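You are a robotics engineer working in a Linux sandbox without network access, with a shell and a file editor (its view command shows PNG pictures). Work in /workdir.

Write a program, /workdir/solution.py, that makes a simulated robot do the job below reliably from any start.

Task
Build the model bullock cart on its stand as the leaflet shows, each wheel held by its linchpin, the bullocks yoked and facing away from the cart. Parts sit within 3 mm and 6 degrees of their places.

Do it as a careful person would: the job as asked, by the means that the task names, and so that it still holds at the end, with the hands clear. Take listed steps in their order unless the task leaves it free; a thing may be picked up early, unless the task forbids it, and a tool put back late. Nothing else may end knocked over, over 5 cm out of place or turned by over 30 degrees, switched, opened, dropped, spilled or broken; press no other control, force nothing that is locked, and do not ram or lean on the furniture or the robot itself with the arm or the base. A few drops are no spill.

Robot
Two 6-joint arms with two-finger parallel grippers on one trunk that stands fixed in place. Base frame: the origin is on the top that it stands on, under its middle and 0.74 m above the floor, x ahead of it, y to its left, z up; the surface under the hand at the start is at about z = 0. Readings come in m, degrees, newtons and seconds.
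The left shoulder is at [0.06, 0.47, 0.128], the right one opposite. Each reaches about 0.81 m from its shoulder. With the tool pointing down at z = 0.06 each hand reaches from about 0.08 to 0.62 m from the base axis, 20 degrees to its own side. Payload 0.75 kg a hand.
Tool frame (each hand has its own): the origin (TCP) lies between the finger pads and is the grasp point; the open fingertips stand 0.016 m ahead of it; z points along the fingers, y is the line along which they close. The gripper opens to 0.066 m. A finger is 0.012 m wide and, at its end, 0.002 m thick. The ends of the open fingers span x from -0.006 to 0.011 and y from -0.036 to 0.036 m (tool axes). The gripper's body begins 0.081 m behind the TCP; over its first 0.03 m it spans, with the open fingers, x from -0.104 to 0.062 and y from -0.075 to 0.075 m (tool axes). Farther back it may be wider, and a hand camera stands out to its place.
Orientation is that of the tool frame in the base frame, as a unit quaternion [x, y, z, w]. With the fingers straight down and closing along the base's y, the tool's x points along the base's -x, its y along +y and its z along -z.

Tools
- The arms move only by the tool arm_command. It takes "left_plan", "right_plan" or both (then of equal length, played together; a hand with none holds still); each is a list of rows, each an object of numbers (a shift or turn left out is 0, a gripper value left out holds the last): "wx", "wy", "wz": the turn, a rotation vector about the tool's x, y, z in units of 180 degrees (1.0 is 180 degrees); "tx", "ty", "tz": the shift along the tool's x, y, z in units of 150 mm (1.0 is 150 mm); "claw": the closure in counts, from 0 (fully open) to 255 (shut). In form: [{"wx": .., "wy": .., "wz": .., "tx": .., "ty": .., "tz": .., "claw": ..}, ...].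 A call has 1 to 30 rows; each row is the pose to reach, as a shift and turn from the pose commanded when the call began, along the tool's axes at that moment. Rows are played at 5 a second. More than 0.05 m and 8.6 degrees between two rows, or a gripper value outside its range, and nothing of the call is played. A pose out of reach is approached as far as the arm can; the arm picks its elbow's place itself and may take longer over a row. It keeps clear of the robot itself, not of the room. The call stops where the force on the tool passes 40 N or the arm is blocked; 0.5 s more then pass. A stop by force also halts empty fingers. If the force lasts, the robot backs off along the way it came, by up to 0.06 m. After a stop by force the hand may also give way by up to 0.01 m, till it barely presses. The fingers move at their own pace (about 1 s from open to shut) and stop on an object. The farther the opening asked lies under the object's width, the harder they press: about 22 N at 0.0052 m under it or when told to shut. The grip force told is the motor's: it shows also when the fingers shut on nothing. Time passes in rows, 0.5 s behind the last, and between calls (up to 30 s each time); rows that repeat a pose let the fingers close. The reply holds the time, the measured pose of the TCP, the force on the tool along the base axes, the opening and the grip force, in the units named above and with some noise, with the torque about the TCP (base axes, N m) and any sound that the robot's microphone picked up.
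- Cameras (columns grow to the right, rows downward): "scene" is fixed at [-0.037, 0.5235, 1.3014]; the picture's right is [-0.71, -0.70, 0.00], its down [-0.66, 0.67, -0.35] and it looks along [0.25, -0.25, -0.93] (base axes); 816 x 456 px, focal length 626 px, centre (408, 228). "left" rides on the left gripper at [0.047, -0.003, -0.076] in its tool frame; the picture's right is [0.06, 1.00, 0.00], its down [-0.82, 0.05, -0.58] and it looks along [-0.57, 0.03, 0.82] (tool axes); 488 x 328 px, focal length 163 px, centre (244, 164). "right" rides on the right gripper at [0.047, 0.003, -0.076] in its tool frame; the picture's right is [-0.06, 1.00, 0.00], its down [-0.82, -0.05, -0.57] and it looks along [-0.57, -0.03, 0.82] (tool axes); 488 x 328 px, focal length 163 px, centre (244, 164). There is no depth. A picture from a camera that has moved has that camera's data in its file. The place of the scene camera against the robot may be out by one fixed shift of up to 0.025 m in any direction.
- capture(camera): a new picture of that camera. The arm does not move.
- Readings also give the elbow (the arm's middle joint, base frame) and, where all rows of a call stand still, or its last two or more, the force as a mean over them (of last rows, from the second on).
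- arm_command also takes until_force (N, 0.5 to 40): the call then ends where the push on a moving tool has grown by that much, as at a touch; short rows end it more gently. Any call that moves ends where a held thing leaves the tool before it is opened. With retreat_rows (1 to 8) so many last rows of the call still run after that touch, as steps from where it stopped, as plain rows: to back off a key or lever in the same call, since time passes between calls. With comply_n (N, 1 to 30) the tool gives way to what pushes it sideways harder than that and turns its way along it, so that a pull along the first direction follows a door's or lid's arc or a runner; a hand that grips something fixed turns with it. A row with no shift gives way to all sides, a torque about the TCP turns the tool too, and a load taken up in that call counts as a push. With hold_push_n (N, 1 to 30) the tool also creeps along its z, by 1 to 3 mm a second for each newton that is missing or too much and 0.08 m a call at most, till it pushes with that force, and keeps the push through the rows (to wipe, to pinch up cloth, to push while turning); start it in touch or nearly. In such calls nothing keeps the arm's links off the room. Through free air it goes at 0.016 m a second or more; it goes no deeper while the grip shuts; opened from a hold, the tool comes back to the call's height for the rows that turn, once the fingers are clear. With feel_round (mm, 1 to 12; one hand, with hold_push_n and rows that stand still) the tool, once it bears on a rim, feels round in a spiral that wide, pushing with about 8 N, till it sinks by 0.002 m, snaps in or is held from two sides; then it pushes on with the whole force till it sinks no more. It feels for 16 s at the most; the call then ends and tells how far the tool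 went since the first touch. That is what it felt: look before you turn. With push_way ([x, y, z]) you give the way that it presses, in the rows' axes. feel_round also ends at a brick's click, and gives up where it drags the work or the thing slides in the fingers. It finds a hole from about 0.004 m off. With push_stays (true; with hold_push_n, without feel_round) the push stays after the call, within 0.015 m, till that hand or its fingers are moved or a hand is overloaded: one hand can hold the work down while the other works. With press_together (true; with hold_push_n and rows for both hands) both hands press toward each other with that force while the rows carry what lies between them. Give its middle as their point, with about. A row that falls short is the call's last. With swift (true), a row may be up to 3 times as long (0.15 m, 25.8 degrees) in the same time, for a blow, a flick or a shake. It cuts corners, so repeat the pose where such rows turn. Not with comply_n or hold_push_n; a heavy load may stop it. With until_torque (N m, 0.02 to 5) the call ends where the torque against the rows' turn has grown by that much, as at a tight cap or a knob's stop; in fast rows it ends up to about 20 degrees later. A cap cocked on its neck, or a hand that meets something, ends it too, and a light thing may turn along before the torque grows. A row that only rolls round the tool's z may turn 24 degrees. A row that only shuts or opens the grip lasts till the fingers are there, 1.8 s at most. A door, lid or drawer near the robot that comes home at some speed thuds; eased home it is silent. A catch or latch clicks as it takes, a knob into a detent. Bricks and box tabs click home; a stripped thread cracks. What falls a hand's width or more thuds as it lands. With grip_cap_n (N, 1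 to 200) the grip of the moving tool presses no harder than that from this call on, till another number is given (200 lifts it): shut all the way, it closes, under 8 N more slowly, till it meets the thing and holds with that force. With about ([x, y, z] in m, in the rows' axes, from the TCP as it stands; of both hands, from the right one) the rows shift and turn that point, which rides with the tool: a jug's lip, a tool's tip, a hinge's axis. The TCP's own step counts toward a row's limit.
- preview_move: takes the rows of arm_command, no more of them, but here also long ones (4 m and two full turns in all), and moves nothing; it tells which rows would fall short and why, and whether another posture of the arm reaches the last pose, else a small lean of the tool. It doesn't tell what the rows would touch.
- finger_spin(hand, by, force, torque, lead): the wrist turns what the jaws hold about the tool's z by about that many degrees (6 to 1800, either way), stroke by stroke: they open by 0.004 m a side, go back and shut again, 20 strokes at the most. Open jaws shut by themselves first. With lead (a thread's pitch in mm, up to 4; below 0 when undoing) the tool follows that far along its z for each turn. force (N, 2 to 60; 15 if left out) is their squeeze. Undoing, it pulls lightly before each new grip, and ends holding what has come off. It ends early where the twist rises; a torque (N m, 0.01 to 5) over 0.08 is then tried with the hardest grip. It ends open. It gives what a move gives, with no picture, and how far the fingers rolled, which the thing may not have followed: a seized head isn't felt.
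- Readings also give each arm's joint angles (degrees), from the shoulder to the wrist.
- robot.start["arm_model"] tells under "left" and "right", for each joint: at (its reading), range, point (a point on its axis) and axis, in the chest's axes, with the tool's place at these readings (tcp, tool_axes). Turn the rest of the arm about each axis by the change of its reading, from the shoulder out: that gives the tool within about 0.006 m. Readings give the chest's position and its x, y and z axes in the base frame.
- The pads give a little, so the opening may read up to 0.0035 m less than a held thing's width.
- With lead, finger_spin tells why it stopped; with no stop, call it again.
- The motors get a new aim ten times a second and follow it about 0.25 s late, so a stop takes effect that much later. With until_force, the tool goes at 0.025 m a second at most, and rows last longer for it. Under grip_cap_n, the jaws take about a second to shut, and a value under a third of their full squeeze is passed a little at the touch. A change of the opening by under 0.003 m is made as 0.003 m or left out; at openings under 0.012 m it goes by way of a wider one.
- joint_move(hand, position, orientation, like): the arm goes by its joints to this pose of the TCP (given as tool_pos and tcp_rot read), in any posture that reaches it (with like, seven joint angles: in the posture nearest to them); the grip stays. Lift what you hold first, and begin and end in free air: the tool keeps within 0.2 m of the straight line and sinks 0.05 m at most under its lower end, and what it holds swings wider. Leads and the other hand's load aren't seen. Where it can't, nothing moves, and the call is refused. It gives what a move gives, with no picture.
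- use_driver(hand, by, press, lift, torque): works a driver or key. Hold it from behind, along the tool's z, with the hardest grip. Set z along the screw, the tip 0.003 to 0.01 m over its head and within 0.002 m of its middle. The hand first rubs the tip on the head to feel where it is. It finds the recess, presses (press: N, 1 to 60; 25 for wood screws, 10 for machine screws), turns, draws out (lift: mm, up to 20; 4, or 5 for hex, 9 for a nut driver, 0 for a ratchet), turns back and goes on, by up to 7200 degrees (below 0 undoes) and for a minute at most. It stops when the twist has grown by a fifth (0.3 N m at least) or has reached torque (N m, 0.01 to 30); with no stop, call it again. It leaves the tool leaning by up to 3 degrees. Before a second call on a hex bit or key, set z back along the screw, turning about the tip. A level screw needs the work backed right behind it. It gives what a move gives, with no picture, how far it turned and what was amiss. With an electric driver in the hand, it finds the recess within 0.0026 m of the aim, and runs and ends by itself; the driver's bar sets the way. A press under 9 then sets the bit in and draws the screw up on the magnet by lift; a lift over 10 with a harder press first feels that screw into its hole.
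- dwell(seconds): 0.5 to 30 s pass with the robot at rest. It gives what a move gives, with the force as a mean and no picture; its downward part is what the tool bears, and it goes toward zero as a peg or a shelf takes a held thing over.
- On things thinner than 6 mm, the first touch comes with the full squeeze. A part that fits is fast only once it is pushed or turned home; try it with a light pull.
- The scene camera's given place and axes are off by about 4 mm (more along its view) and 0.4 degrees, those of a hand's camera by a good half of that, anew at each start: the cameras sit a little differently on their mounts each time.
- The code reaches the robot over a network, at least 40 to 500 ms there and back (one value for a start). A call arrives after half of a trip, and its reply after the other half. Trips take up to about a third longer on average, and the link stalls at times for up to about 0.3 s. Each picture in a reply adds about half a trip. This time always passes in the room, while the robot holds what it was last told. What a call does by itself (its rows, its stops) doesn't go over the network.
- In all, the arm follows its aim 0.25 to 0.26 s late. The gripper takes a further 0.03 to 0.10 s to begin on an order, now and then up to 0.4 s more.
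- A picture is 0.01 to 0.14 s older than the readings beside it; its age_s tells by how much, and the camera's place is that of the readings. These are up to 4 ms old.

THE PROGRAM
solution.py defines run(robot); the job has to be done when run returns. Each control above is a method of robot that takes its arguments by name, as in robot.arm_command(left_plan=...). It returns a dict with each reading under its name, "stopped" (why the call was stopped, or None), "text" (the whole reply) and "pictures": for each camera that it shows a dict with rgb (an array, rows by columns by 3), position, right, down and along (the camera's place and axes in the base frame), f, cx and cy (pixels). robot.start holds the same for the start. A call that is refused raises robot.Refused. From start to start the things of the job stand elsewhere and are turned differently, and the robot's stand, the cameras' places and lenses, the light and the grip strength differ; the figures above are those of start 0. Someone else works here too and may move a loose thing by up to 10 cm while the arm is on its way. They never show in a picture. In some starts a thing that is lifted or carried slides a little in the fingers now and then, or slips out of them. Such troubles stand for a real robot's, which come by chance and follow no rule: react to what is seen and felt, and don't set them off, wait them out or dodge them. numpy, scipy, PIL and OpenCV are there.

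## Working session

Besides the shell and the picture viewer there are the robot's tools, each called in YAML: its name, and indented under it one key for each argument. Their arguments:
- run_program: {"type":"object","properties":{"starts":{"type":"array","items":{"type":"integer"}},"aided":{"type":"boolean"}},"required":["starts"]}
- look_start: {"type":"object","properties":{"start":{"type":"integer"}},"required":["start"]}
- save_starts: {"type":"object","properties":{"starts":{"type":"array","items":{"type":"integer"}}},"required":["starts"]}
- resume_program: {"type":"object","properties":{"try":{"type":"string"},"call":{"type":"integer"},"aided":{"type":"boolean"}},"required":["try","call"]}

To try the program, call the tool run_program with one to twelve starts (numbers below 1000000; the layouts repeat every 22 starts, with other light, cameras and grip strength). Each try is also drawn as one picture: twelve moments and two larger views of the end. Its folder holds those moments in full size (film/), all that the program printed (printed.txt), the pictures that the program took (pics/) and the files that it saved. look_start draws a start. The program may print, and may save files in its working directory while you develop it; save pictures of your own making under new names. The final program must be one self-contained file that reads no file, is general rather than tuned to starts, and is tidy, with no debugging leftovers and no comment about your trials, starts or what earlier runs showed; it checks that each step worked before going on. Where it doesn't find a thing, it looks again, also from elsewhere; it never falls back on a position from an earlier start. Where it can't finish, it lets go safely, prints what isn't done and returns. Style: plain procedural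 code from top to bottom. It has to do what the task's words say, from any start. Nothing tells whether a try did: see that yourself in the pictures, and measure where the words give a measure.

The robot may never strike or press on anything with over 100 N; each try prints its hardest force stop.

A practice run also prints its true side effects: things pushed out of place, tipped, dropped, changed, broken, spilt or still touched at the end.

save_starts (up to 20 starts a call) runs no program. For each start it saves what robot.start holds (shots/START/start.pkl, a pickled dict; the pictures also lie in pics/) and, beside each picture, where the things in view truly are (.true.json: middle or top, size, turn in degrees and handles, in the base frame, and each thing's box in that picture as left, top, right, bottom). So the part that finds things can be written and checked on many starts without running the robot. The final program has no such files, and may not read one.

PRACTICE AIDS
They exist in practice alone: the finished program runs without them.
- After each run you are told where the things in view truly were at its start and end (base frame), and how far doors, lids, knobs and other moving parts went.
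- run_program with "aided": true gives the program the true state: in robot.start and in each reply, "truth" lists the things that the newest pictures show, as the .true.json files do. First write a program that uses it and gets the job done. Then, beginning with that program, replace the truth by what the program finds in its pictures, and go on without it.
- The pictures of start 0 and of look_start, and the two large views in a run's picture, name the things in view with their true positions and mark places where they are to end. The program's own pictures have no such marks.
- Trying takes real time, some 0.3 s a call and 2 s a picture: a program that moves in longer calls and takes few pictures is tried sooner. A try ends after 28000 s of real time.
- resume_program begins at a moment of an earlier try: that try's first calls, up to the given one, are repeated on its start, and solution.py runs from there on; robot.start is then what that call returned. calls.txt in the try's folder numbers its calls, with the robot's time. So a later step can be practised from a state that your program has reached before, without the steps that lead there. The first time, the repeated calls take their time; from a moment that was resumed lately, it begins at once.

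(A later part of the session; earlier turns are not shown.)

```bash
cd /workdir && cat src/p1_geometry.py src/p2_shapes.py
```

```text
import itertools
from contextlib import suppress
from functools import lru_cache
from operator import attrgetter, itemgetter
from types import SimpleNamespace

import cv2
import numpy as np
from numpy.linalg import inv, norm
from scipy.spatial import cKDTree
from scipy.spatial.transform import Rotation


class Record(SimpleNamespace):
    """Named values. A record equals only itself."""
    __eq__, __ne__, __hash__ = object.__eq__, object.__ne__, object.__hash__


# ---------------------------------------------------------------- poses

MM, DEG = 1e-3, np.pi / 180
X, Y, Z = np.eye(3)


def frame(place=(0, 0, 0), axes=np.eye(3)):
    pose = np.eye(4)
    pose[:3, :3], pose[:3, 3] = axes, place
    return pose


def turn(axis, angle):
    return frame(axes=cv2.Rodrigues(np.asarray(axis, float) * angle)[0])


def from_twist(twist):
    return frame(twist[:3], cv2.Rodrigues(np.array(twist[3:], float))[0])


def to_twist(pose):
    return np.r_[pose[:3, 3], Rotation.from_matrix(pose[:3, :3]).as_rotvec()]


def adjoint(pose):
    """Carries a twist from the pose's own axes into its parent's."""
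    out = np.kron(np.eye(2), pose[:3, :3])
    out[:3, 3:] = np.cross(pose[:3, 3], pose[:3, :3].T).T
    return out


def apply(pose, points):
    return np.asarray(points) @ pose[:3, :3].T + pose[:3, 3]


def unit(vector):
    return vector / (norm(vector, axis=-1, keepdims=True) + 1e-12)


def spread(mm, degrees):
    """The covariance of a twist with these standard deviations."""
    return np.diag(np.r_[np.broadcast_to(mm, 3) * MM, np.broadcast_to(degrees, 3) * DEG] ** 2)


# ---------------------------------------------------------------- arm kinematics

SHOULDER = {"left": np.array([0.06, 0.47, 0.128]), "right": np.array([0.06, -0.47, 0.128])}
UPPER_ARM, FOREARM, HAND_LENGTH = np.array([0.06, 0, 0.3]), 0.3, 0.1997
FLANGE = turn(Y, np.pi / 2)[:3, :3]


def linkage(side, q):
    """The tool's pose, and a point on and the direction of each joint's axis."""
    axes, directions = np.eye(3), []
    points = [SHOULDER[side]]
    links = (0 * X, UPPER_ARM, FOREARM * X, 0 * X, 0 * X, HAND_LENGTH * X)
    for angle, axis, link in zip(q, (Z, Y, Y, X, Y, X), links):
        directions.append(axes @ axis)
        axes = axes @ cv2.Rodrigues(axis * angle)[0]
        points.append(points[-1] + axes @ link)
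    return frame(points[-1], axes @ FLANGE), np.array(points[:-1]), np.array(directions)


def tool_at(side, q):
    return linkage(side, q)[0]


def jacobian(side, q):
    """The tool's twist, in its own axes, for a turn of each joint."""
    tool, points, directions = linkage(side, q)
    axes = tool[:3, :3]
    return np.hstack([np.cross(directions, tool[:3, 3] - points) @ axes, directions @ axes]).T


def joints_at(side, tool):
    """Elbow-up joint angles for one tool pose or an array of them."""
    tx, ty, tz, place = (tool[..., :3, k] for k in range(4))
    wrist = place - HAND_LENGTH * tz - SHOULDER[side]
    far, upper = norm(wrist, axis=-1), norm(UPPER_ARM)
    rise = np.arcsin(wrist[..., 2] / far)
    at_shoulder = np.arccos(np.clip((upper**2 + far**2 - FOREARM**2) / (2 * upper * far), -1, 1))
    at_wrist = np.arccos(np.clip((FOREARM**2 + far**2 - upper**2) / (2 * FOREARM * far), -1, 1))
    waist, pitch = np.arctan2(wrist[..., 1], wrist[..., 0]), at_wrist - rise
    shoulder = np.arctan2(UPPER_ARM[2], UPPER_ARM[0]) - rise - at_shoulder
    along = np.stack([np.cos(waist) * np.cos(pitch), np.sin(waist) * np.cos(pitch), -np.sin(pitch)], -1)
    across = np.stack([-np.sin(waist), np.cos(waist), 0 * waist], -1)
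    roll = np.arctan2((across * tz).sum(-1), (np.cross(across, along) * tz).sum(-1))
    bend = np.arccos(np.clip((along * tz).sum(-1), -1, 1))
    spin = np.arctan2((along * ty).sum(-1), -(along * tx).sum(-1))
    return np.stack([waist, shoulder, pitch - shoulder, roll, bend, spin], -1)


# ---------------------------------------------------------------- convex solids
# A solid is given, in millimetres, as a stack of rings with equally many corners.


def box(x0, x1, y0, y1, z0, z1):
    return np.array([[(x0, y0, z), (x1, y0, z), (x1, y1, z), (x0, y1, z)] for z in (z0, z1)], float)


def lathe(outline, at=(0, 0, 0), axis=2, corners=20):
    """A round solid from (radius, height) pairs."""
    a = np.arange(corners) * 2 * np.pi / corners
    rings = np.array([np.c_[r * np.cos(a), r * np.sin(a), np.full(corners, h)] for r, h in outline])
    return np.roll(rings, axis + 1, -1) + at


def egg(at, radii, pitch=0):
    a = np.linspace(0.2, np.pi - 0.2, 8)
    ball = lathe(zip(np.sin(a), -np.cos(a)), axis=0, corners=14)
    return apply(turn(Y, pitch * DEG), ball * radii) + at


def rod(start, end, start_radius, end_radius):
    way = np.subtract(end, start)
    axes = Rotation.align_vectors([way], [Z])[0].as_matrix()
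    return apply(frame(start, axes), lathe([(start_radius, 0), (end_radius, norm(way))], corners=8))


def convex(rings):
    """The planes of a solid, and its edges with the normals of the faces at either side."""
    here = np.asarray(rings, float) * MM
    beside = np.roll(here, -1, 1)
    count, corners = here.shape[:2]
    middle = here.mean((0, 1))
    normals = np.vstack([np.cross(beside[1:] - here[:-1], here[1:] - beside[:-1]).reshape(-1, 3),
                         np.cross(here, beside).sum(1)[[0, -1]]])
    on_face = np.vstack([(here[1:] + here[:-1] + beside[1:] + beside[:-1]).reshape(-1, 3) / 4,
                         here.mean(1)[[0, -1]]])
    normals = unit(normals) * np.sign(((on_face - middle) * normals).sum(1))[:, None]
    sides = np.arange((count - 1) * corners).reshape(-1, corners)
    faces = np.vstack([np.full(corners, sides.size), sides, np.full(corners, sides.size + 1)])
    return Record(rings=here, normals=normals, offsets=(normals * on_face).sum(1),
                  middle=middle, radius=norm(here - middle, axis=2).max(),
                  starts=np.vstack([here.reshape(-1, 3), here[:-1].reshape(-1, 3)]),
                  ends=np.vstack([beside.reshape(-1, 3), here[1:].reshape(-1, 3)]),
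                  face_a=normals[np.r_[faces[:-1].ravel(), sides.ravel()]],
                  face_b=normals[np.r_[faces[1:].ravel(), np.roll(sides, 1, 1).ravel()]])


def surface_points(rings, spacing):
    """Points that cover the surface of a solid."""
    ends = [np.broadcast_to(rings[k].mean(0), rings[:1].shape) for k in (0, -1)]
    grid = np.vstack([ends[0], rings, ends[1]])
    grid = np.hstack([grid, grid[:, :1]])
    for _ in range(2):
        steps = np.ceil(norm(np.diff(grid, axis=0), axis=2).max(1) / spacing).astype(int)
        strips = [np.linspace(a, b, n, endpoint=False) for a, b, n in zip(grid, grid[1:], steps)]
        grid = np.vstack(strips + [grid[-1:]]).swapaxes(0, 1)
    points = grid.reshape(-1, 3)
    return points[np.unique(np.round(points / spacing * 1.3), axis=0, return_index=True)[1]]


SMOOTH, CREASE, MOUTH = range(3)


def shape(*pieces):
    """A rigid shape from (paint, rings, holes...) pieces. One without paint only blocks the view."""
    solids, edges = [], []
    for paint, rings, *holes in pieces:
        solid = convex(rings)
        solid.paint, solid.holes = paint, [convex(hole) for hole in holes]
        solids.append(solid)
        for body in ([solid] + solid.holes if paint else []):
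            faces = np.array([body.face_a, body.face_b])
            kind = np.where(faces.prod(0).sum(1) < 0.6, CREASE, SMOOTH)
            on_surface = ((body.starts + body.ends) / 2 @ solid.normals.T - solid.offsets).max(1) > -0.05 * MM
            if body is not solid:
                kind[:] = MOUTH
                faces *= np.where(abs(faces @ body.normals[-1]) > 0.9, 1, -1)[..., None]
            columns = body.starts, body.ends, *faces, kind, np.full(len(kind), paint)
            edges.append([column[on_surface] for column in columns])
    starts, ends, face_a, face_b, kind, paint = map(np.concatenate, zip(*edges))
    middles, radii = np.array([s.middle for s in solids]), np.array([s.radius for s in solids])
    corners = np.vstack([s.rings.reshape(-1, 3) for s in solids])
    middle = (corners.min(0) + corners.max(0)) / 2
    return Record(solids=solids, middles=middles, radii=radii, corners=corners, middle=middle,
                  radius=norm(corners - middle, axis=1).max(), starts=starts, ends=ends,
                  face_a=face_a, face_b=face_b, kind=kind, paint=paint)


# ---------------------------------------------------------------- shapes (millimetres)
# The stand's frame is the cart's: x points from the axle to the bullocks and y to the cart's left.

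SIDES = (1, -1)
AXLE_X, AXLE_Z, PIN_Y = -65, 58, 60
PEGS_X, YOKE_X = (-88, -45), 97.6


def peg(x, radius, foot, top):
    return "brown", lathe([(radius, foot), (radius, top - 2), (radius - 1, top)], (x, 0, 0))


def spindle(side):
    outline = [(5, 34 * side), (5, 65 * side), (2.6, 70 * side)]
    return "steel", lathe(outline, (AXLE_X, 0, AXLE_Z), axis=1, corners=12)


STAND = shape(
    ("grey", box(-135, 135, -80, 80, 2, 16), *[box(41.4, 102.6, 20.4 * s, 43.6 * s, 8, 16) for s in SIDES]),
    ("black", box(-90, -30, -7.2, 7.2, 16, 50)),
    ("brown", box(-100, -20, -18, 18, 50, 68)),
    ("brown", box(-73, -57, -34, 34, 50, 67)),
    *[spindle(s) for s in SIDES], *[peg(x, 3.8, 68, 79.5) for x in PEGS_X])
BOARD = shape(("pine", box(-140, 140, -130, 130, 0, 14)))
LEAFLET = shape(("white", apply(turn(Y, 35.8 * DEG), box(-2, 0, -240, 240, 0, 326))))
WHEEL = shape(
    ("red", lathe([(10.4, -10), (10.4, 10)]), lathe([(5.3, -10), (5.3, 10)])),
    ("tyre", lathe([(40, -4), (40, 4)], corners=48), lathe([(33, -4), (33, 4)], corners=48)),
    ("", lathe([(32, -1.5), (32, 1.5)])))
PIN = shape(
    ("brass", lathe([(0.5, 0), (1.15, 2.2), (1.15, 12.7)])),
    ("brass", lathe([(2.75, 12.7), (2.75, 19.9)])),
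    ("brass", lathe([(2.9, 19.9), (6, 23), (6, 34.1), (3.1, 37.1)])))
DOLL = shape(
    ("green", lathe([(5.8, 0), (7, 1.4), (7, 22.5), (6.5, 25), (3.8, 28.3)])),
    ("skin", egg((0, 0, 32.6), (5.7, 5.9, 5.9), 90)),
    ("green", egg((0, 0, 37.5), (3.6, 6.7, 6.7), 90)))
YOKE = shape(
    ("orange", box(-6.5, 6.5, -50, 50, 0, 10), lathe([(4, 0), (4, 10)])),
    *[("orange", egg((0, 51 * s, 5), (5.5, 5.3, 5.2))) for s in SIDES])
BED = shape(
    ("yellow", box(-125, 0, -28, 28, 0, 12), *[box(-117.8, -32.3, 18.9 * s, 25.1 * s, 4, 12) for s in SIDES],
     *[lathe([(4.7, 0), (4.7, 12)], (x, 0, 0)) for x in PEGS_X], lathe([(7.7, 4), (7.7, 12)], (-14, 0, 0))),
    ("yellow", box(-1, 106.3, -5.9, 5.9, 0.2, 11.9)),
    peg(YOKE_X, 3.5, 12, 26.1))
RAIL = shape(
    ("blue", box(-46.1, 46.1, -2.35, 2.35, 36, 42.7)),
    ("blue", box(-42, 42, -2.35, 2.35, 0.2, 12.1)),
    *[("blue", box(x - 2.9, x + 2.9, -1.8, 1.8, 12.1, 36)) for x in np.linspace(-38.4, 38.4, 7)])


def bullock(coat):
    pieces = [("pink", egg((-8.2, 0, 55.2), (13.1, 13.2, 14.3))),
              ("green", box(-29.8, 29.8, -11, 11, 0.2, 7.4)),
              (coat, egg((-3.9, 0, 51.9), (32.2, 12.6, 16.3))),
              (coat, egg((4.1, 0, 69), (8, 6.1, 8.1))),
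              (coat, egg((26, 0, 60.1), (14.9, 7.6, 11.2))),
              (coat, egg((45.1, 0, 64.1), (11.9, 7.2, 7.9), 35)),
              (coat, rod((-33, 0, 55.7), (-38.7, 0, 44.9), 1.1, 1.1)),
              (coat, rod((-38.7, 0, 44.9), (-37.8, 0, 27.4), 1.1, 1.1))]
    for s in SIDES:
        pieces += [(coat, rod((x, 5.9 * s, 7.4), (x, 6.5 * s, 46), 2.8, 4.4)) for x in (-23.9, 17.4)]
        pieces += [(coat, egg((40.1, 9.6 * s, 66), (1.5, 3.9, 2))),
                   ("orange", rod((41.2, 3 * s, 68.2), (41.1, 8 * s, 76.8), 2.1, 1.6)),
                   ("orange", rod((41.1, 8 * s, 76.8), (42.1, 6 * s, 86), 1.6, 0.6))]
    return shape(*pieces)


# The hand, in the tool's frame. The middle of a fingertip's edge is at TIP.
TIP = np.array([3.7, 0, 15.7])


def finger_ring(z, outer=None):
    back = TIP[2] - z
    near, far, inner, outer = -1.4 - 0.36 * back, 8.9 + 0.19 * back, 0.1 * back - 0.1, outer or 0.8 + 0.48 * back
    return [(near, inner, z), (far, inner, z), (far, outer, z), (near, outer, z)]


FINGER_END = np.array([finger_ring(TIP[2]), finger_ring(-25)])
FINGER_ROOT = [np.array([finger_ring(-25), finger_ring(-42, 25), finger_ring(-58, 25)]),
               lathe([(10, 7.3), (10, 26.5)], (16, 0, -50.5), axis=1, corners=12), box(-19, 18.5, 7.6, 26, -81, -57)]
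PALM = [box(-25, 20, -78, 78, -103, -74), box(-105, -25, -22, 22, -135, -88), box(-32, 32, -32, 32, -200, -103)]
CAMERA_BOX = box(20, 60, -12, 12, -111, -74)


def hand_shape(gap):
    pieces = [("black", FINGER_END)] + [("", rings) for rings in FINGER_ROOT]
    fingers = [(paint, (rings + Y * gap / 2 / MM) * (1, s, 1)) for s in SIDES for paint, rings in pieces]
    return shape(*fingers, *[("", rings) for rings in PALM])


def balls(solids, spacing, radius):
    """Balls (x, y, z, radius) in metres that cover some solids."""
    points = np.vstack([surface_points(rings, spacing) for rings in solids])
    return np.c_[points, np.full(len(points), radius)] * MM


FINGER_BALLS = np.vstack([balls([np.array([finger_ring(TIP[2]), finger_ring(0)])], 3, 0),
                          balls([np.array([finger_ring(0), finger_ring(-25)])], 5, 1.5), balls(FINGER_ROOT, 12, 5)])
PALM_BALLS = balls(PALM + [CAMERA_BOX], 20, 10)
BASE_BALLS = balls([lathe([(105, 0), (105, 7)]), lathe([(75, 7), (75, 80)]), lathe([(50, 80), (50, 180)])], 7, 0)


def hand_balls(gap):
    finger = FINGER_BALLS + (0, gap / 2, 0, 0)
    return np.vstack([finger, finger * (1, -1, 1, 1), PALM_BALLS])


def skin(form):
    """Balls that cover a shape, closer together on its small solids and along its sharp edges."""
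    sharp = form.kind == CREASE
    lines = [np.linspace(a, b, int(norm(a - b) / (2 * MM)), endpoint=False)
             for a, b in zip(form.starts[sharp], form.ends[sharp])]
    faces = [balls([solid.rings / MM], np.clip(solid.radius / MM / 12, 2.5, 7), 0) for solid in form.solids]
    return np.vstack(faces + [np.c_[line, np.zeros(len(line))] for line in lines])
```

```bash
cd /workdir && cat src/p3_edges.py src/p4_filter.py
```

```text
# ---------------------------------------------------------------- fitting a shape to a picture
# In this part a "pose" is that of a shape in the camera's frame.

CHANCE_MERIT = 0.35
TO_LIGHT = np.float32((np.arange(256) / 255) ** 2.2)

# Ranges of hue (degrees), richness and brightness within which a pixel shows a paint.
# Richness is the saturation, raised toward yellow because glare shifts warm colours that way.
ANY_HUE = (-999, 999)
PAINTS = {
    "red": [((-10, 12), (0.42, 9), (0.18, 2))],
    "black": [(ANY_HUE, (-1, 0.5), (-1, 0.42))],
    "tyre": [((-10, 16), (0.42, 9), (0.18, 2)), ((-20, 20), (0.08, 0.45), (0.3, 0.8)),
             (ANY_HUE, (-1, 0.55), (-1, 0.55))],
    "orange": [((7, 31), (0.62, 9), (0.3, 2)), ((17, 36), (0.38, 9), (0.88, 2))],
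    "brass": [((23, 63), (0.65, 9), (0.14, 2))],
    "yellow": [((33, 66), (0.7, 9), (0.2, 2))],
    "green": [((85, 150), (0.6, 9), (0.12, 2))],
    "blue": [((210, 255), (0.5, 9), (0.12, 2))],
    "pink": [((-35, -8), (0.35, 9), (0.2, 2))],
    "pine": [((29, 90), (0.17, 0.7), (0.2, 2))],
    "brown": [((13, 34), (0.2, 0.8), (0.12, 2))],
    "white": [(ANY_HUE, (-1, 0.35), (0.42, 2))],
    "grey": [(ANY_HUE, (-1, 0.28), (0.15, 2))],
}


@lru_cache(8)
def colour_levels(picture):
    image = np.float32(picture.rgb) / 255
    sharper = image + 0.5 * (cv2.GaussianBlur(image, (0, 0), 0.7) - cv2.GaussianBlur(image, (0, 0), 2))
    hue, saturation, value = cv2.split(cv2.cvtColor(np.clip(sharper, 0, 1), cv2.COLOR_RGB2HSV))
    hue = (hue + 80) % 360 - 80
    return hue, saturation * (1 + 0.05 * np.clip(hue - 30, 0, 30)), value


@lru_cache(80)
def likeness(picture, paint, blur):
    """For each pixel, how well its colour suits the paint, from 0 to 1."""
    if blur:
        return cv2.GaussianBlur(likeness(picture, paint, 0), (0, 0), blur)
    best = 0
    for ranges in PAINTS[paint]:
        like = 1
        for level, (low, high), soft in zip(colour_levels(picture), ranges, (6, 0.18, 0.12)):
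            like = like * np.clip(0.5 + np.minimum(level - low, high - level) / soft, 0, 1)
        best = np.maximum(best, like)
    if paint == "brass":
        # A narrow glint beside brass is brass too.
        glint = cv2.morphologyEx(picture.rgb[..., 1], cv2.MORPH_TOPHAT, np.ones((9, 9)))
        best = np.maximum(best, np.clip(np.float32(glint) / 25 - 0.6, 0, 1) * cv2.dilate(best, np.ones((7, 7))))
    return best


@lru_cache(24)
def edge_maps(picture, blur):
    """For eight directions, one below the other, how near (0 to 255) each pixel is to an edge that faces that way."""
    if blur:
        grown = cv2.dilate(edge_maps(picture, 0), np.ones((2 * blur - 1, 2 * blur - 1)))
        return cv2.GaussianBlur(grown, (0, 0), 0.7 * blur)
    dx, dy = (cv2.Sobel(picture.rgb, cv2.CV_32F, k, 1 - k, scale=0.057) for k in (1, 0))
    xx, xy, yy = (cv2.transform(product, np.ones((1, 3))) for product in (dx * dx, dx * dy, dy * dy))
    peak = cv2.dilate(xx + yy, np.ones((3, 3))) + 1e-3
    ways = np.array([(np.cos(a) ** 2, np.sin(2 * a), np.sin(a) ** 2) for a in np.arange(8) * np.pi / 8], np.float32)
    facing = np.tensordot(ways, [xx, xy, yy] / peak, 1) ** 2
    return cv2.convertScaleAbs(np.vstack(facing * np.clip((peak**0.5 - 2) / 6, 0, 1)), alpha=255)


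def pixels(picture, points):
    scale = picture.f / np.maximum(points[..., 2], 1e-3)
    return np.stack([points[..., k] * scale + picture.centre[k] for k in (0, 1)], -1)


def in_frame(picture, uv, border=3):
    height, width = picture.rgb.shape[:2]
    return (abs(uv[..., 0] - width / 2) < width / 2 - border) & (abs(uv[..., 1] - height / 2) < height / 2 - border)


def read_at(image, uv):
    return cv2.remap(image, uv.astype(np.float32), None, cv2.INTER_LINEAR, borderMode=cv2.BORDER_REPLICATE)


def crossing(solid, eye, rays, grown):
    """Where rays enter and leave a solid, as fractions of their length."""
    slope = solid.normals @ rays.T + 1e-13
    at = (solid.offsets + grown - solid.normals @ eye)[:, None] / slope
    return np.where(slope < 0, at, -9).max(0), np.where(slope > 0, at, 9).min(0)


def hidden(form, pose, points, halo=0.0):
    """Which points lie behind a shape, or within an angle of its outline."""
    eye, rays = -pose[:3, 3] @ pose[:3, :3], points @ pose[:3, :3]
    length, middles = norm(rays, axis=1), form.middles - eye
    distance, ahead = norm(middles, axis=1), unit(rays) @ middles.T
    grown = distance * halo if halo else np.full(len(distance), -0.15 * MM)
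    nearest = np.clip(ahead, 0, length[:, None])
    close = distance**2 - 2 * nearest * ahead + nearest**2 < (form.radii + 2 * abs(grown)) ** 2
    behind = np.zeros(len(points), bool)
    for k in np.flatnonzero(close.any(0)):
        solid, i = form.solids[k], np.flatnonzero(close[:, k] & ~behind)
        enter, leave = crossing(solid, eye, rays[i], grown[k])
        leave = np.minimum(leave, 1 - (0.2 * MM + 3 * max(grown[k], 0)) / length[i])
        hit = (enter < leave) & (leave > 0)
        for hole in solid.holes:
            opens, closes = crossing(hole, eye, rays[i], abs(grown[k]) + 0.01 * MM)
            hit &= (opens > enter) | (closes < leave)
        behind[i[hit]] = True
    return behind


def outline(picture, form, pose, blockers):
    """Points, some pixels apart, along the edges of a shape that the camera sees."""
    step = 1.5 if form.radius < 0.03 else 2.5
    to_eye = -pose[:3, 3] @ pose[:3, :3] - form.starts
    seen_a, seen_b = (to_eye * form.face_a).sum(1) > 0, (to_eye * form.face_b).sum(1) > 0
    rim = seen_a != seen_b
    starts, ends = apply(pose, form.starts), apply(pose, form.ends)
    edge = np.flatnonzero((rim | (form.kind != SMOOTH) & seen_a) & (np.maximum(starts[:, 2], ends[:, 2]) > 0.02))
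    a, b = starts[edge], ends[edge]
    cut = a + (b - a) * ((0.02 - a[:, 2:]) / (b[:, 2:] - a[:, 2:] + 1e-12))
    a, b = np.where(a[:, 2:] < 0.02, cut, a), np.where(b[:, 2:] < 0.02, cut, b)
    run = pixels(picture, b) - pixels(picture, a)
    marks = np.r_[0, np.cumsum(norm(run, axis=1))]
    along = np.arange(step / 2, marks[-1], step)
    i = np.searchsorted(marks, along) - 1
    part = ((along - marks[i]) / (marks[i + 1] - marks[i]))[:, None]
    points = a[i] + (b - a)[i] * part * a[i, 2:] / (part * a[i, 2:] + (1 - part) * b[i, 2:])
    keep = np.flatnonzero(in_frame(picture, pixels(picture, points)))
    keep = keep[~hidden(form, pose, points[keep])]
    for other, where in blockers:
        keep = keep[~hidden(other, where, points[keep], 1.5 / picture.f)]
    points, edge, normal = points[keep], edge[i[keep]], unit(run[i[keep]])[:, ::-1] * (1, -1)
    slope = np.c_[normal, -(normal * points[:, :2]).sum(1) / points[:, 2]] * picture.f / points[:, 2:]
    slope = slope @ pose[:3, :3]
    outward = np.where((slope * (form.face_a + form.face_b)[edge]).sum(1) < 0, -1, 1)[:, None]
    slope = np.c_[slope, np.cross(apply(inv(pose), points), slope)] * outward
    uv, normal, outer = pixels(picture, points), normal * outward, rim[edge]
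    beyond = np.c_[(uv + 2 * normal - picture.centre) / picture.f, np.ones(len(uv))]
    outer[outer] = ~hidden(form, pose, beyond[outer])
    return Record(points=points, uv=uv, normal=normal, slope=slope, rim=rim[edge], outer=outer,
                  paint=form.paint[edge], edge=edge, weight=np.where(outer | (form.kind[edge] == MOUTH), 1, 0.3))


def across(edges, offsets, aside=0.0):
    """Pixel positions on lines across the edges."""
    start = edges.uv + aside * edges.normal[:, ::-1] * (1, -1)
    return start[:, None] + np.asarray(offsets)[:, None] * edges.normal[:, None]


def paint_merit(picture, edges, uv, blur=0):
    """How well the colours on either side of each edge point would suit it at some pixel positions."""
    merit, step = np.full(uv.shape[:2], 0.7), edges.normal[:, None] * (1.5 + 0.6 * blur)
    for paint in PAINTS.keys() & set(edges.paint):
        i = edges.paint == paint
        inside, outside = (read_at(likeness(picture, paint, 0.6 * blur), uv[i] + s * step[i]) for s in (-1, 1))
        merit[i] = np.where(edges.outer[i, None], inside * (1 - 0.9 * outside), 0.8 * np.maximum(inside, outside))
    return merit


def merits(picture, edges, poses, blur):
    """How well an outline lies on the picture after each of some motions in the camera's frame."""
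    uv = pixels(picture, np.einsum("kij,nj->nki", poses[:, :3, :3], edges.points, optimize=True) + poses[:, :3, 3])
    layer = np.rint(np.arctan2(*edges.normal.T[::-1]) / np.pi * 8) % 8
    sharp = read_at(edge_maps(picture, blur), uv + np.outer(layer, (0, len(picture.rgb)))[:, None]) / np.float32(255)
    colour = paint_merit(picture, edges, uv, blur)
    merit = np.where(in_frame(picture, uv, 0), 0.3 * sharp + 0.4 * sharp * colour + 0.3 * colour, 0.3)
    return np.average(merit, 0, edges.weight)


def motions(pose, about, twists):
    """Twists of a shape about one of its points, as motions in the camera's frame."""
    moves = np.tile(frame(), (len(twists), 1, 1))
    moves[:, :3, :3], moves[:, :3, 3] = Rotation.from_rotvec(twists[:, 3:]).as_matrix(), twists[:, :3]
    return pose @ frame(about) @ moves @ inv(pose @ frame(about))


def thinned(edges, count):
    step = len(edges.uv) // count + 1
    return Record(**{name: column[::step] for name, column in vars(edges).items()})


def rough_fits(picture, form, pose, doubt, blockers):
    """A few poses within the doubt that suit the picture, from a search that narrows step by step."""
    carry, chance = adjoint(frame(-form.middle)), np.random.default_rng(0)
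    root = np.linalg.cholesky(carry @ doubt @ carry.T + 1e-14 * np.eye(6))
    first = outline(picture, form, pose, blockers)
    to_pixels = first.slope @ inv(carry) @ root
    wide = np.percentile(norm(to_pixels, axis=1), 75)
    leaders, size = [np.zeros(6)], 1.15
    for stage in range(int(np.clip(np.log2(wide + 0.1) + 2, 2, 6))):
        blur, found = int(np.clip(size * wide / 5, 1, 5)), []
        for leader in leaders:
            start = motions(pose, form.middle, leader[None] @ root.T)[0]
            edges = outline(picture, form, start @ pose, blockers) if stage else first
            if len(edges.uv) < 8:
                continue
            share, edges = min(edges.weight.sum() / first.weight.sum(), 1.25), thinned(edges, 110)
            tries = leader + chance.normal(size=(240 if stage else 1500, 6)) * size
            for _ in range(2):
                moves = motions(pose, form.middle, tries @ root.T) @ inv(start)
                score = 70 * share * (merits(picture, edges, moves, blur) - CHANCE_MERIT) - 0.5 * (tries**2).sum(1)
                order = np.argsort(-score)[:len(tries) // 20]
                found += zip(score[order], tries[order])
                tries = np.repeat(tries[order], 12, 0) + chance.normal(size=(12 * len(order), 6)) * size * 0.35
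        leaders = []
        for _, candidate in sorted(found, key=lambda pair: -pair[0]):
            if all(np.std(to_pixels @ (candidate - other)) > max(0.35 * size * wide, 1) for other in leaders):
                leaders.append(candidate)
            if len(leaders) >= (5 if size * wide > 4 else 3):
                break
        size *= 0.5
    return [move @ pose for move in motions(pose, form.middle, np.reshape(leaders, (-1, 6)) @ root.T)]


def match_edges(picture, edges, reach):
    """For each edge point, how far off the picture's edge is and how far that can be trusted."""
    offsets = np.arange(-reach - 1, reach + 1.01, 0.25)
    image = cv2.LUT(picture.rgb, TO_LIGHT)
    light = sum(read_at(image, across(edges, offsets, aside)) for aside in (-1, 0, 1)) / 3
    change = norm((light[:, 4:] - light[:, :-4]) * 116 * (light.mean(1, keepdims=True) + 0.004) ** -0.55, axis=2)
    offsets, before, here, after = offsets[3:-3], change[:, :-2], change[:, 1:-1], change[:, 2:]
    colour = 0.4 + 0.6 * paint_merit(picture, edges, across(edges, offsets))
    peaks = (here >= before) & (here > after)
    merit = peaks * np.minimum(here, 25) ** 0.7 * colour * np.exp(-((offsets / reach) ** 2))
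    at = np.arange(len(merit)), merit.argmax(1)
    bend = np.minimum(before[at] - 2 * here[at] + after[at], -1e-6)
    trust = np.clip((here[at] - 3) / 9, 0, 1) * (merit[at] > 0)
    return offsets[at[1]] + 0.125 * (before[at] - after[at]) / bend, trust, colour[at]


def crowded(edges):
    """Edge points with a second edge so close beside them that the two blur into one."""
    i, j = cKDTree(edges.uv).query_pairs(3, output_type="ndarray").T
    apart = abs(((edges.uv[i] - edges.uv[j]) * edges.normal[i]).sum(1))
    twin = (abs((edges.normal[i] * edges.normal[j]).sum(1)) > 0.93) & (apart > 0.5) & (apart < 2.3)
    return np.isin(np.arange(len(edges.uv)), np.r_[i[twin], j[twin]])


def fine_fit(picture, form, pose, expected, doubt, blockers):
    """Least-squares fit of the edges: the pose, its normal equations and how well it is borne out."""
    prior = np.diag(np.full(7, 1 / 0.25**2))
    prior[:6, :6] = inv(doubt + 1e-14 * np.eye(6))
    for reach in (3.5, 2.2, 1.5):
        edges = outline(picture, form, pose, blockers)
        if len(edges.uv) < 12:
            return None
        error, trust, colour = match_edges(picture, edges, reach)
        base = trust * colour * np.where(crowded(edges), 0.3, 2) * np.where(edges.rim, 1, 0.5)
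        # The seventh unknown is how much fatter the outline looks than it is.
        slope, step = np.c_[edges.slope, edges.rim], np.zeros(7)
        pull = prior @ np.r_[to_twist(inv(expected) @ pose), 0]
        for scale in np.array([2, 1.4, 1, 1]) * reach / 3.2:
            weighted = slope.T * base / (1 + ((error - slope @ step) / scale) ** 2) ** 2
            step = np.linalg.solve(weighted @ slope + prior, weighted @ error - pull)
        anchor, pose = pose, pose @ from_twist(step[:6])
    matrix, vector = weighted @ slope, weighted @ error
    share = matrix[:6, 6] / (matrix[6, 6] + prior[6, 6])
    edges.good = (trust > 0.25) & (abs(error - slope @ step) < 0.8)
    colour = paint_merit(picture, edges, edges.uv[:, None])[:, 0]
    close = np.minimum(2 * trust, 1) / (1 + ((error - slope @ step) / 0.7) ** 4)
    return Record(pose=pose, anchor=anchor, edges=edges, count=int(edges.good.sum()),
                  matrix=matrix[:6, :6] - np.outer(share, matrix[6, :6]), vector=vector[:6] - share * vector[6],
                  support=np.average(edges.good, weights=edges.weight),
                  merit=np.average(0.4 * close + 0.4 * close * colour + 0.2 * colour, weights=edges.weight))


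# ---------------------------------------------------------------- what is where
# One Kalman filter holds the pose of every body (hands, cameras, things) and the errors of the
# joint readings. A body's pose is kept in the frame of its parent: a hand, the stand or none.

world = Record()
WOBBLE = spread(0.3, 0.12)


def new_states(doubt):
    size = len(world.doubt)
    world.doubt = np.pad(world.doubt, (0, 6))
    world.doubt[size:, size:] = doubt
    return slice(size, size + 6)


def new_body(name, form, pose, doubt, parent=None):
    body = Record(name=name, form=form, pose=pose, parent=parent, slot=new_states(doubt),
                  side=None, known=True, misses=0)
    world.bodies.append(body)
    return body


def locate(body):
    """A body's pose in the base frame, and its twist per unit of each state of the filter."""
    above, slope = locate(body.parent) if body.parent else (frame(), np.zeros((6, len(world.doubt))))
    if body.side:
        above = tool_at(body.side, body.joints + body.offsets)
        slope[:, body.offset_slot] = jacobian(body.side, body.joints + body.offsets)
    slope = adjoint(inv(body.pose)) @ slope
    slope[:, body.slot] += np.eye(6)
    return above @ body.pose, slope


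def place_of(body):
    return locate(body)[0]


def relative(base, body):
    """As locate, but in the frame of another body."""
    (base_pose, base_slope), (pose, slope) = locate(base), locate(body)
    pose = inv(base_pose) @ pose
    return pose, slope - adjoint(inv(pose)) @ base_slope


def shift_states(change):
    for body in world.bodies:
        body.pose = body.pose @ from_twist(change[body.slot])
        if body.side:
            body.offsets = body.offsets + change[body.offset_slot]


def blend(measure, matrix, vector):
    """Takes in normal equations for a twist; measure() gives that twist and its slope."""
    done = np.zeros(len(world.doubt))
    for _ in range(3):
        twist, slope = measure()
        gain = world.doubt @ slope.T @ inv(np.eye(6) + matrix @ slope @ world.doubt @ slope.T)
        change = gain @ (vector + matrix @ (slope @ done - twist))
        shift_states(change - done)
        done = change
    doubt = world.doubt - gain @ matrix @ slope @ world.doubt
    world.doubt = (doubt + doubt.T) / 2


def own_doubt(body, doubt, about):
    """A doubt that is given in the frame about, in the body's own frame."""
    carry = adjoint(inv(place_of(body)) @ about)
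    return carry @ doubt @ carry.T


def loosen(body, doubt):
    world.doubt[body.slot, body.slot] += doubt


def attach(body, parent):
    """Makes a body, where it is now, ride with a new parent."""
    body.pose, slope = relative(parent, body) if parent else locate(body)
    body.parent = parent
    carry = np.eye(len(world.doubt))
    carry[body.slot] = slope
    world.doubt = carry @ world.doubt @ carry.T


def set_joints(arm, joints):
    """New readings. The part of their error that depends on the posture fades into a new one."""
    kept = np.exp(-abs(joints - arm.joints).sum() / 1.0 - 0.01)
    arm.joints, arm.pose = joints, from_twist(kept * to_twist(arm.pose))
    world.doubt[arm.slot] *= kept
    world.doubt[:, arm.slot] *= kept
    world.doubt[arm.slot, arm.slot] += (1 - kept**2) * WOBBLE


def take_fit(picture, body, fit):
    """Takes a fit into the filter, trusting it no further than the model and the lens allow."""
    middle = fit.edges.points.mean(0)
    distance = norm(middle) / MM
    sight = frame(middle, Rotation.align_vectors([middle], [Z])[0].as_matrix())
    carry = adjoint(inv(fit.anchor) @ sight)
    floor = carry @ spread(distance * np.array([6e-4, 6e-4, 2e-3]), 0.08) @ carry.T
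    weight = 1 / (1 + fit.count / 300)
    soften = inv(np.eye(6) + weight * fit.matrix @ floor) * weight

    def measure():
        pose, slope = relative(picture.arm.camera, body)
        return to_twist(inv(fit.anchor) @ pose), slope

    blend(measure, soften @ fit.matrix, soften @ fit.vector)


def blockers_in(picture, but):
    """The shapes, with their poses in the camera's frame, that may hide the body but."""
    view = inv(place_of(picture.arm.camera))
    return [(body.form, view @ place_of(body)) for body in world.bodies
            if body.form and body.known and body is not but]


def best_fit(picture, form, expected, doubt, blockers):
    """The best fit of a shape within a doubt, or None if too little of it would be in view."""
    edges = outline(picture, form, expected, blockers)
    if len(edges.uv) < 10:
        return None
    wide = np.percentile(((edges.slope @ doubt) * edges.slope).sum(1), 90) ** 0.5
    starts = [expected] * int(wide < 3) + (rough_fits(picture, form, expected, doubt, blockers) if wide > 0.8 else [])
    fits = [fit for fit in (fine_fit(picture, form, start, expected, doubt, blockers) for start in starts) if fit]
    for fit in fits:
        off = to_twist(inv(expected @ frame(form.middle)) @ fit.pose @ frame(form.middle))
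        off = adjoint(frame(form.middle)) @ off
        fit.surprise = off @ np.linalg.solve(doubt + spread(0.1, 0.05), off)
        fit.score = (fit.merit - CHANCE_MERIT) * min(fit.edges.weight.sum() / edges.weight.sum(), 1.25)
        fit.score -= fit.surprise / 300
        fit.evidence = (fit.merit - CHANCE_MERIT) * fit.edges.weight.sum() ** 0.5 - 1
    return max(fits, key=lambda fit: fit.score, default=None)


def fit_body(picture, body, extra=0):
    """Fits a body near where the filter expects it, give or take an extra doubt."""
    expected, slope = relative(picture.arm.camera, body)
    return best_fit(picture, body.form, expected, slope @ world.doubt @ slope.T + extra, blockers_in(picture, body))
```

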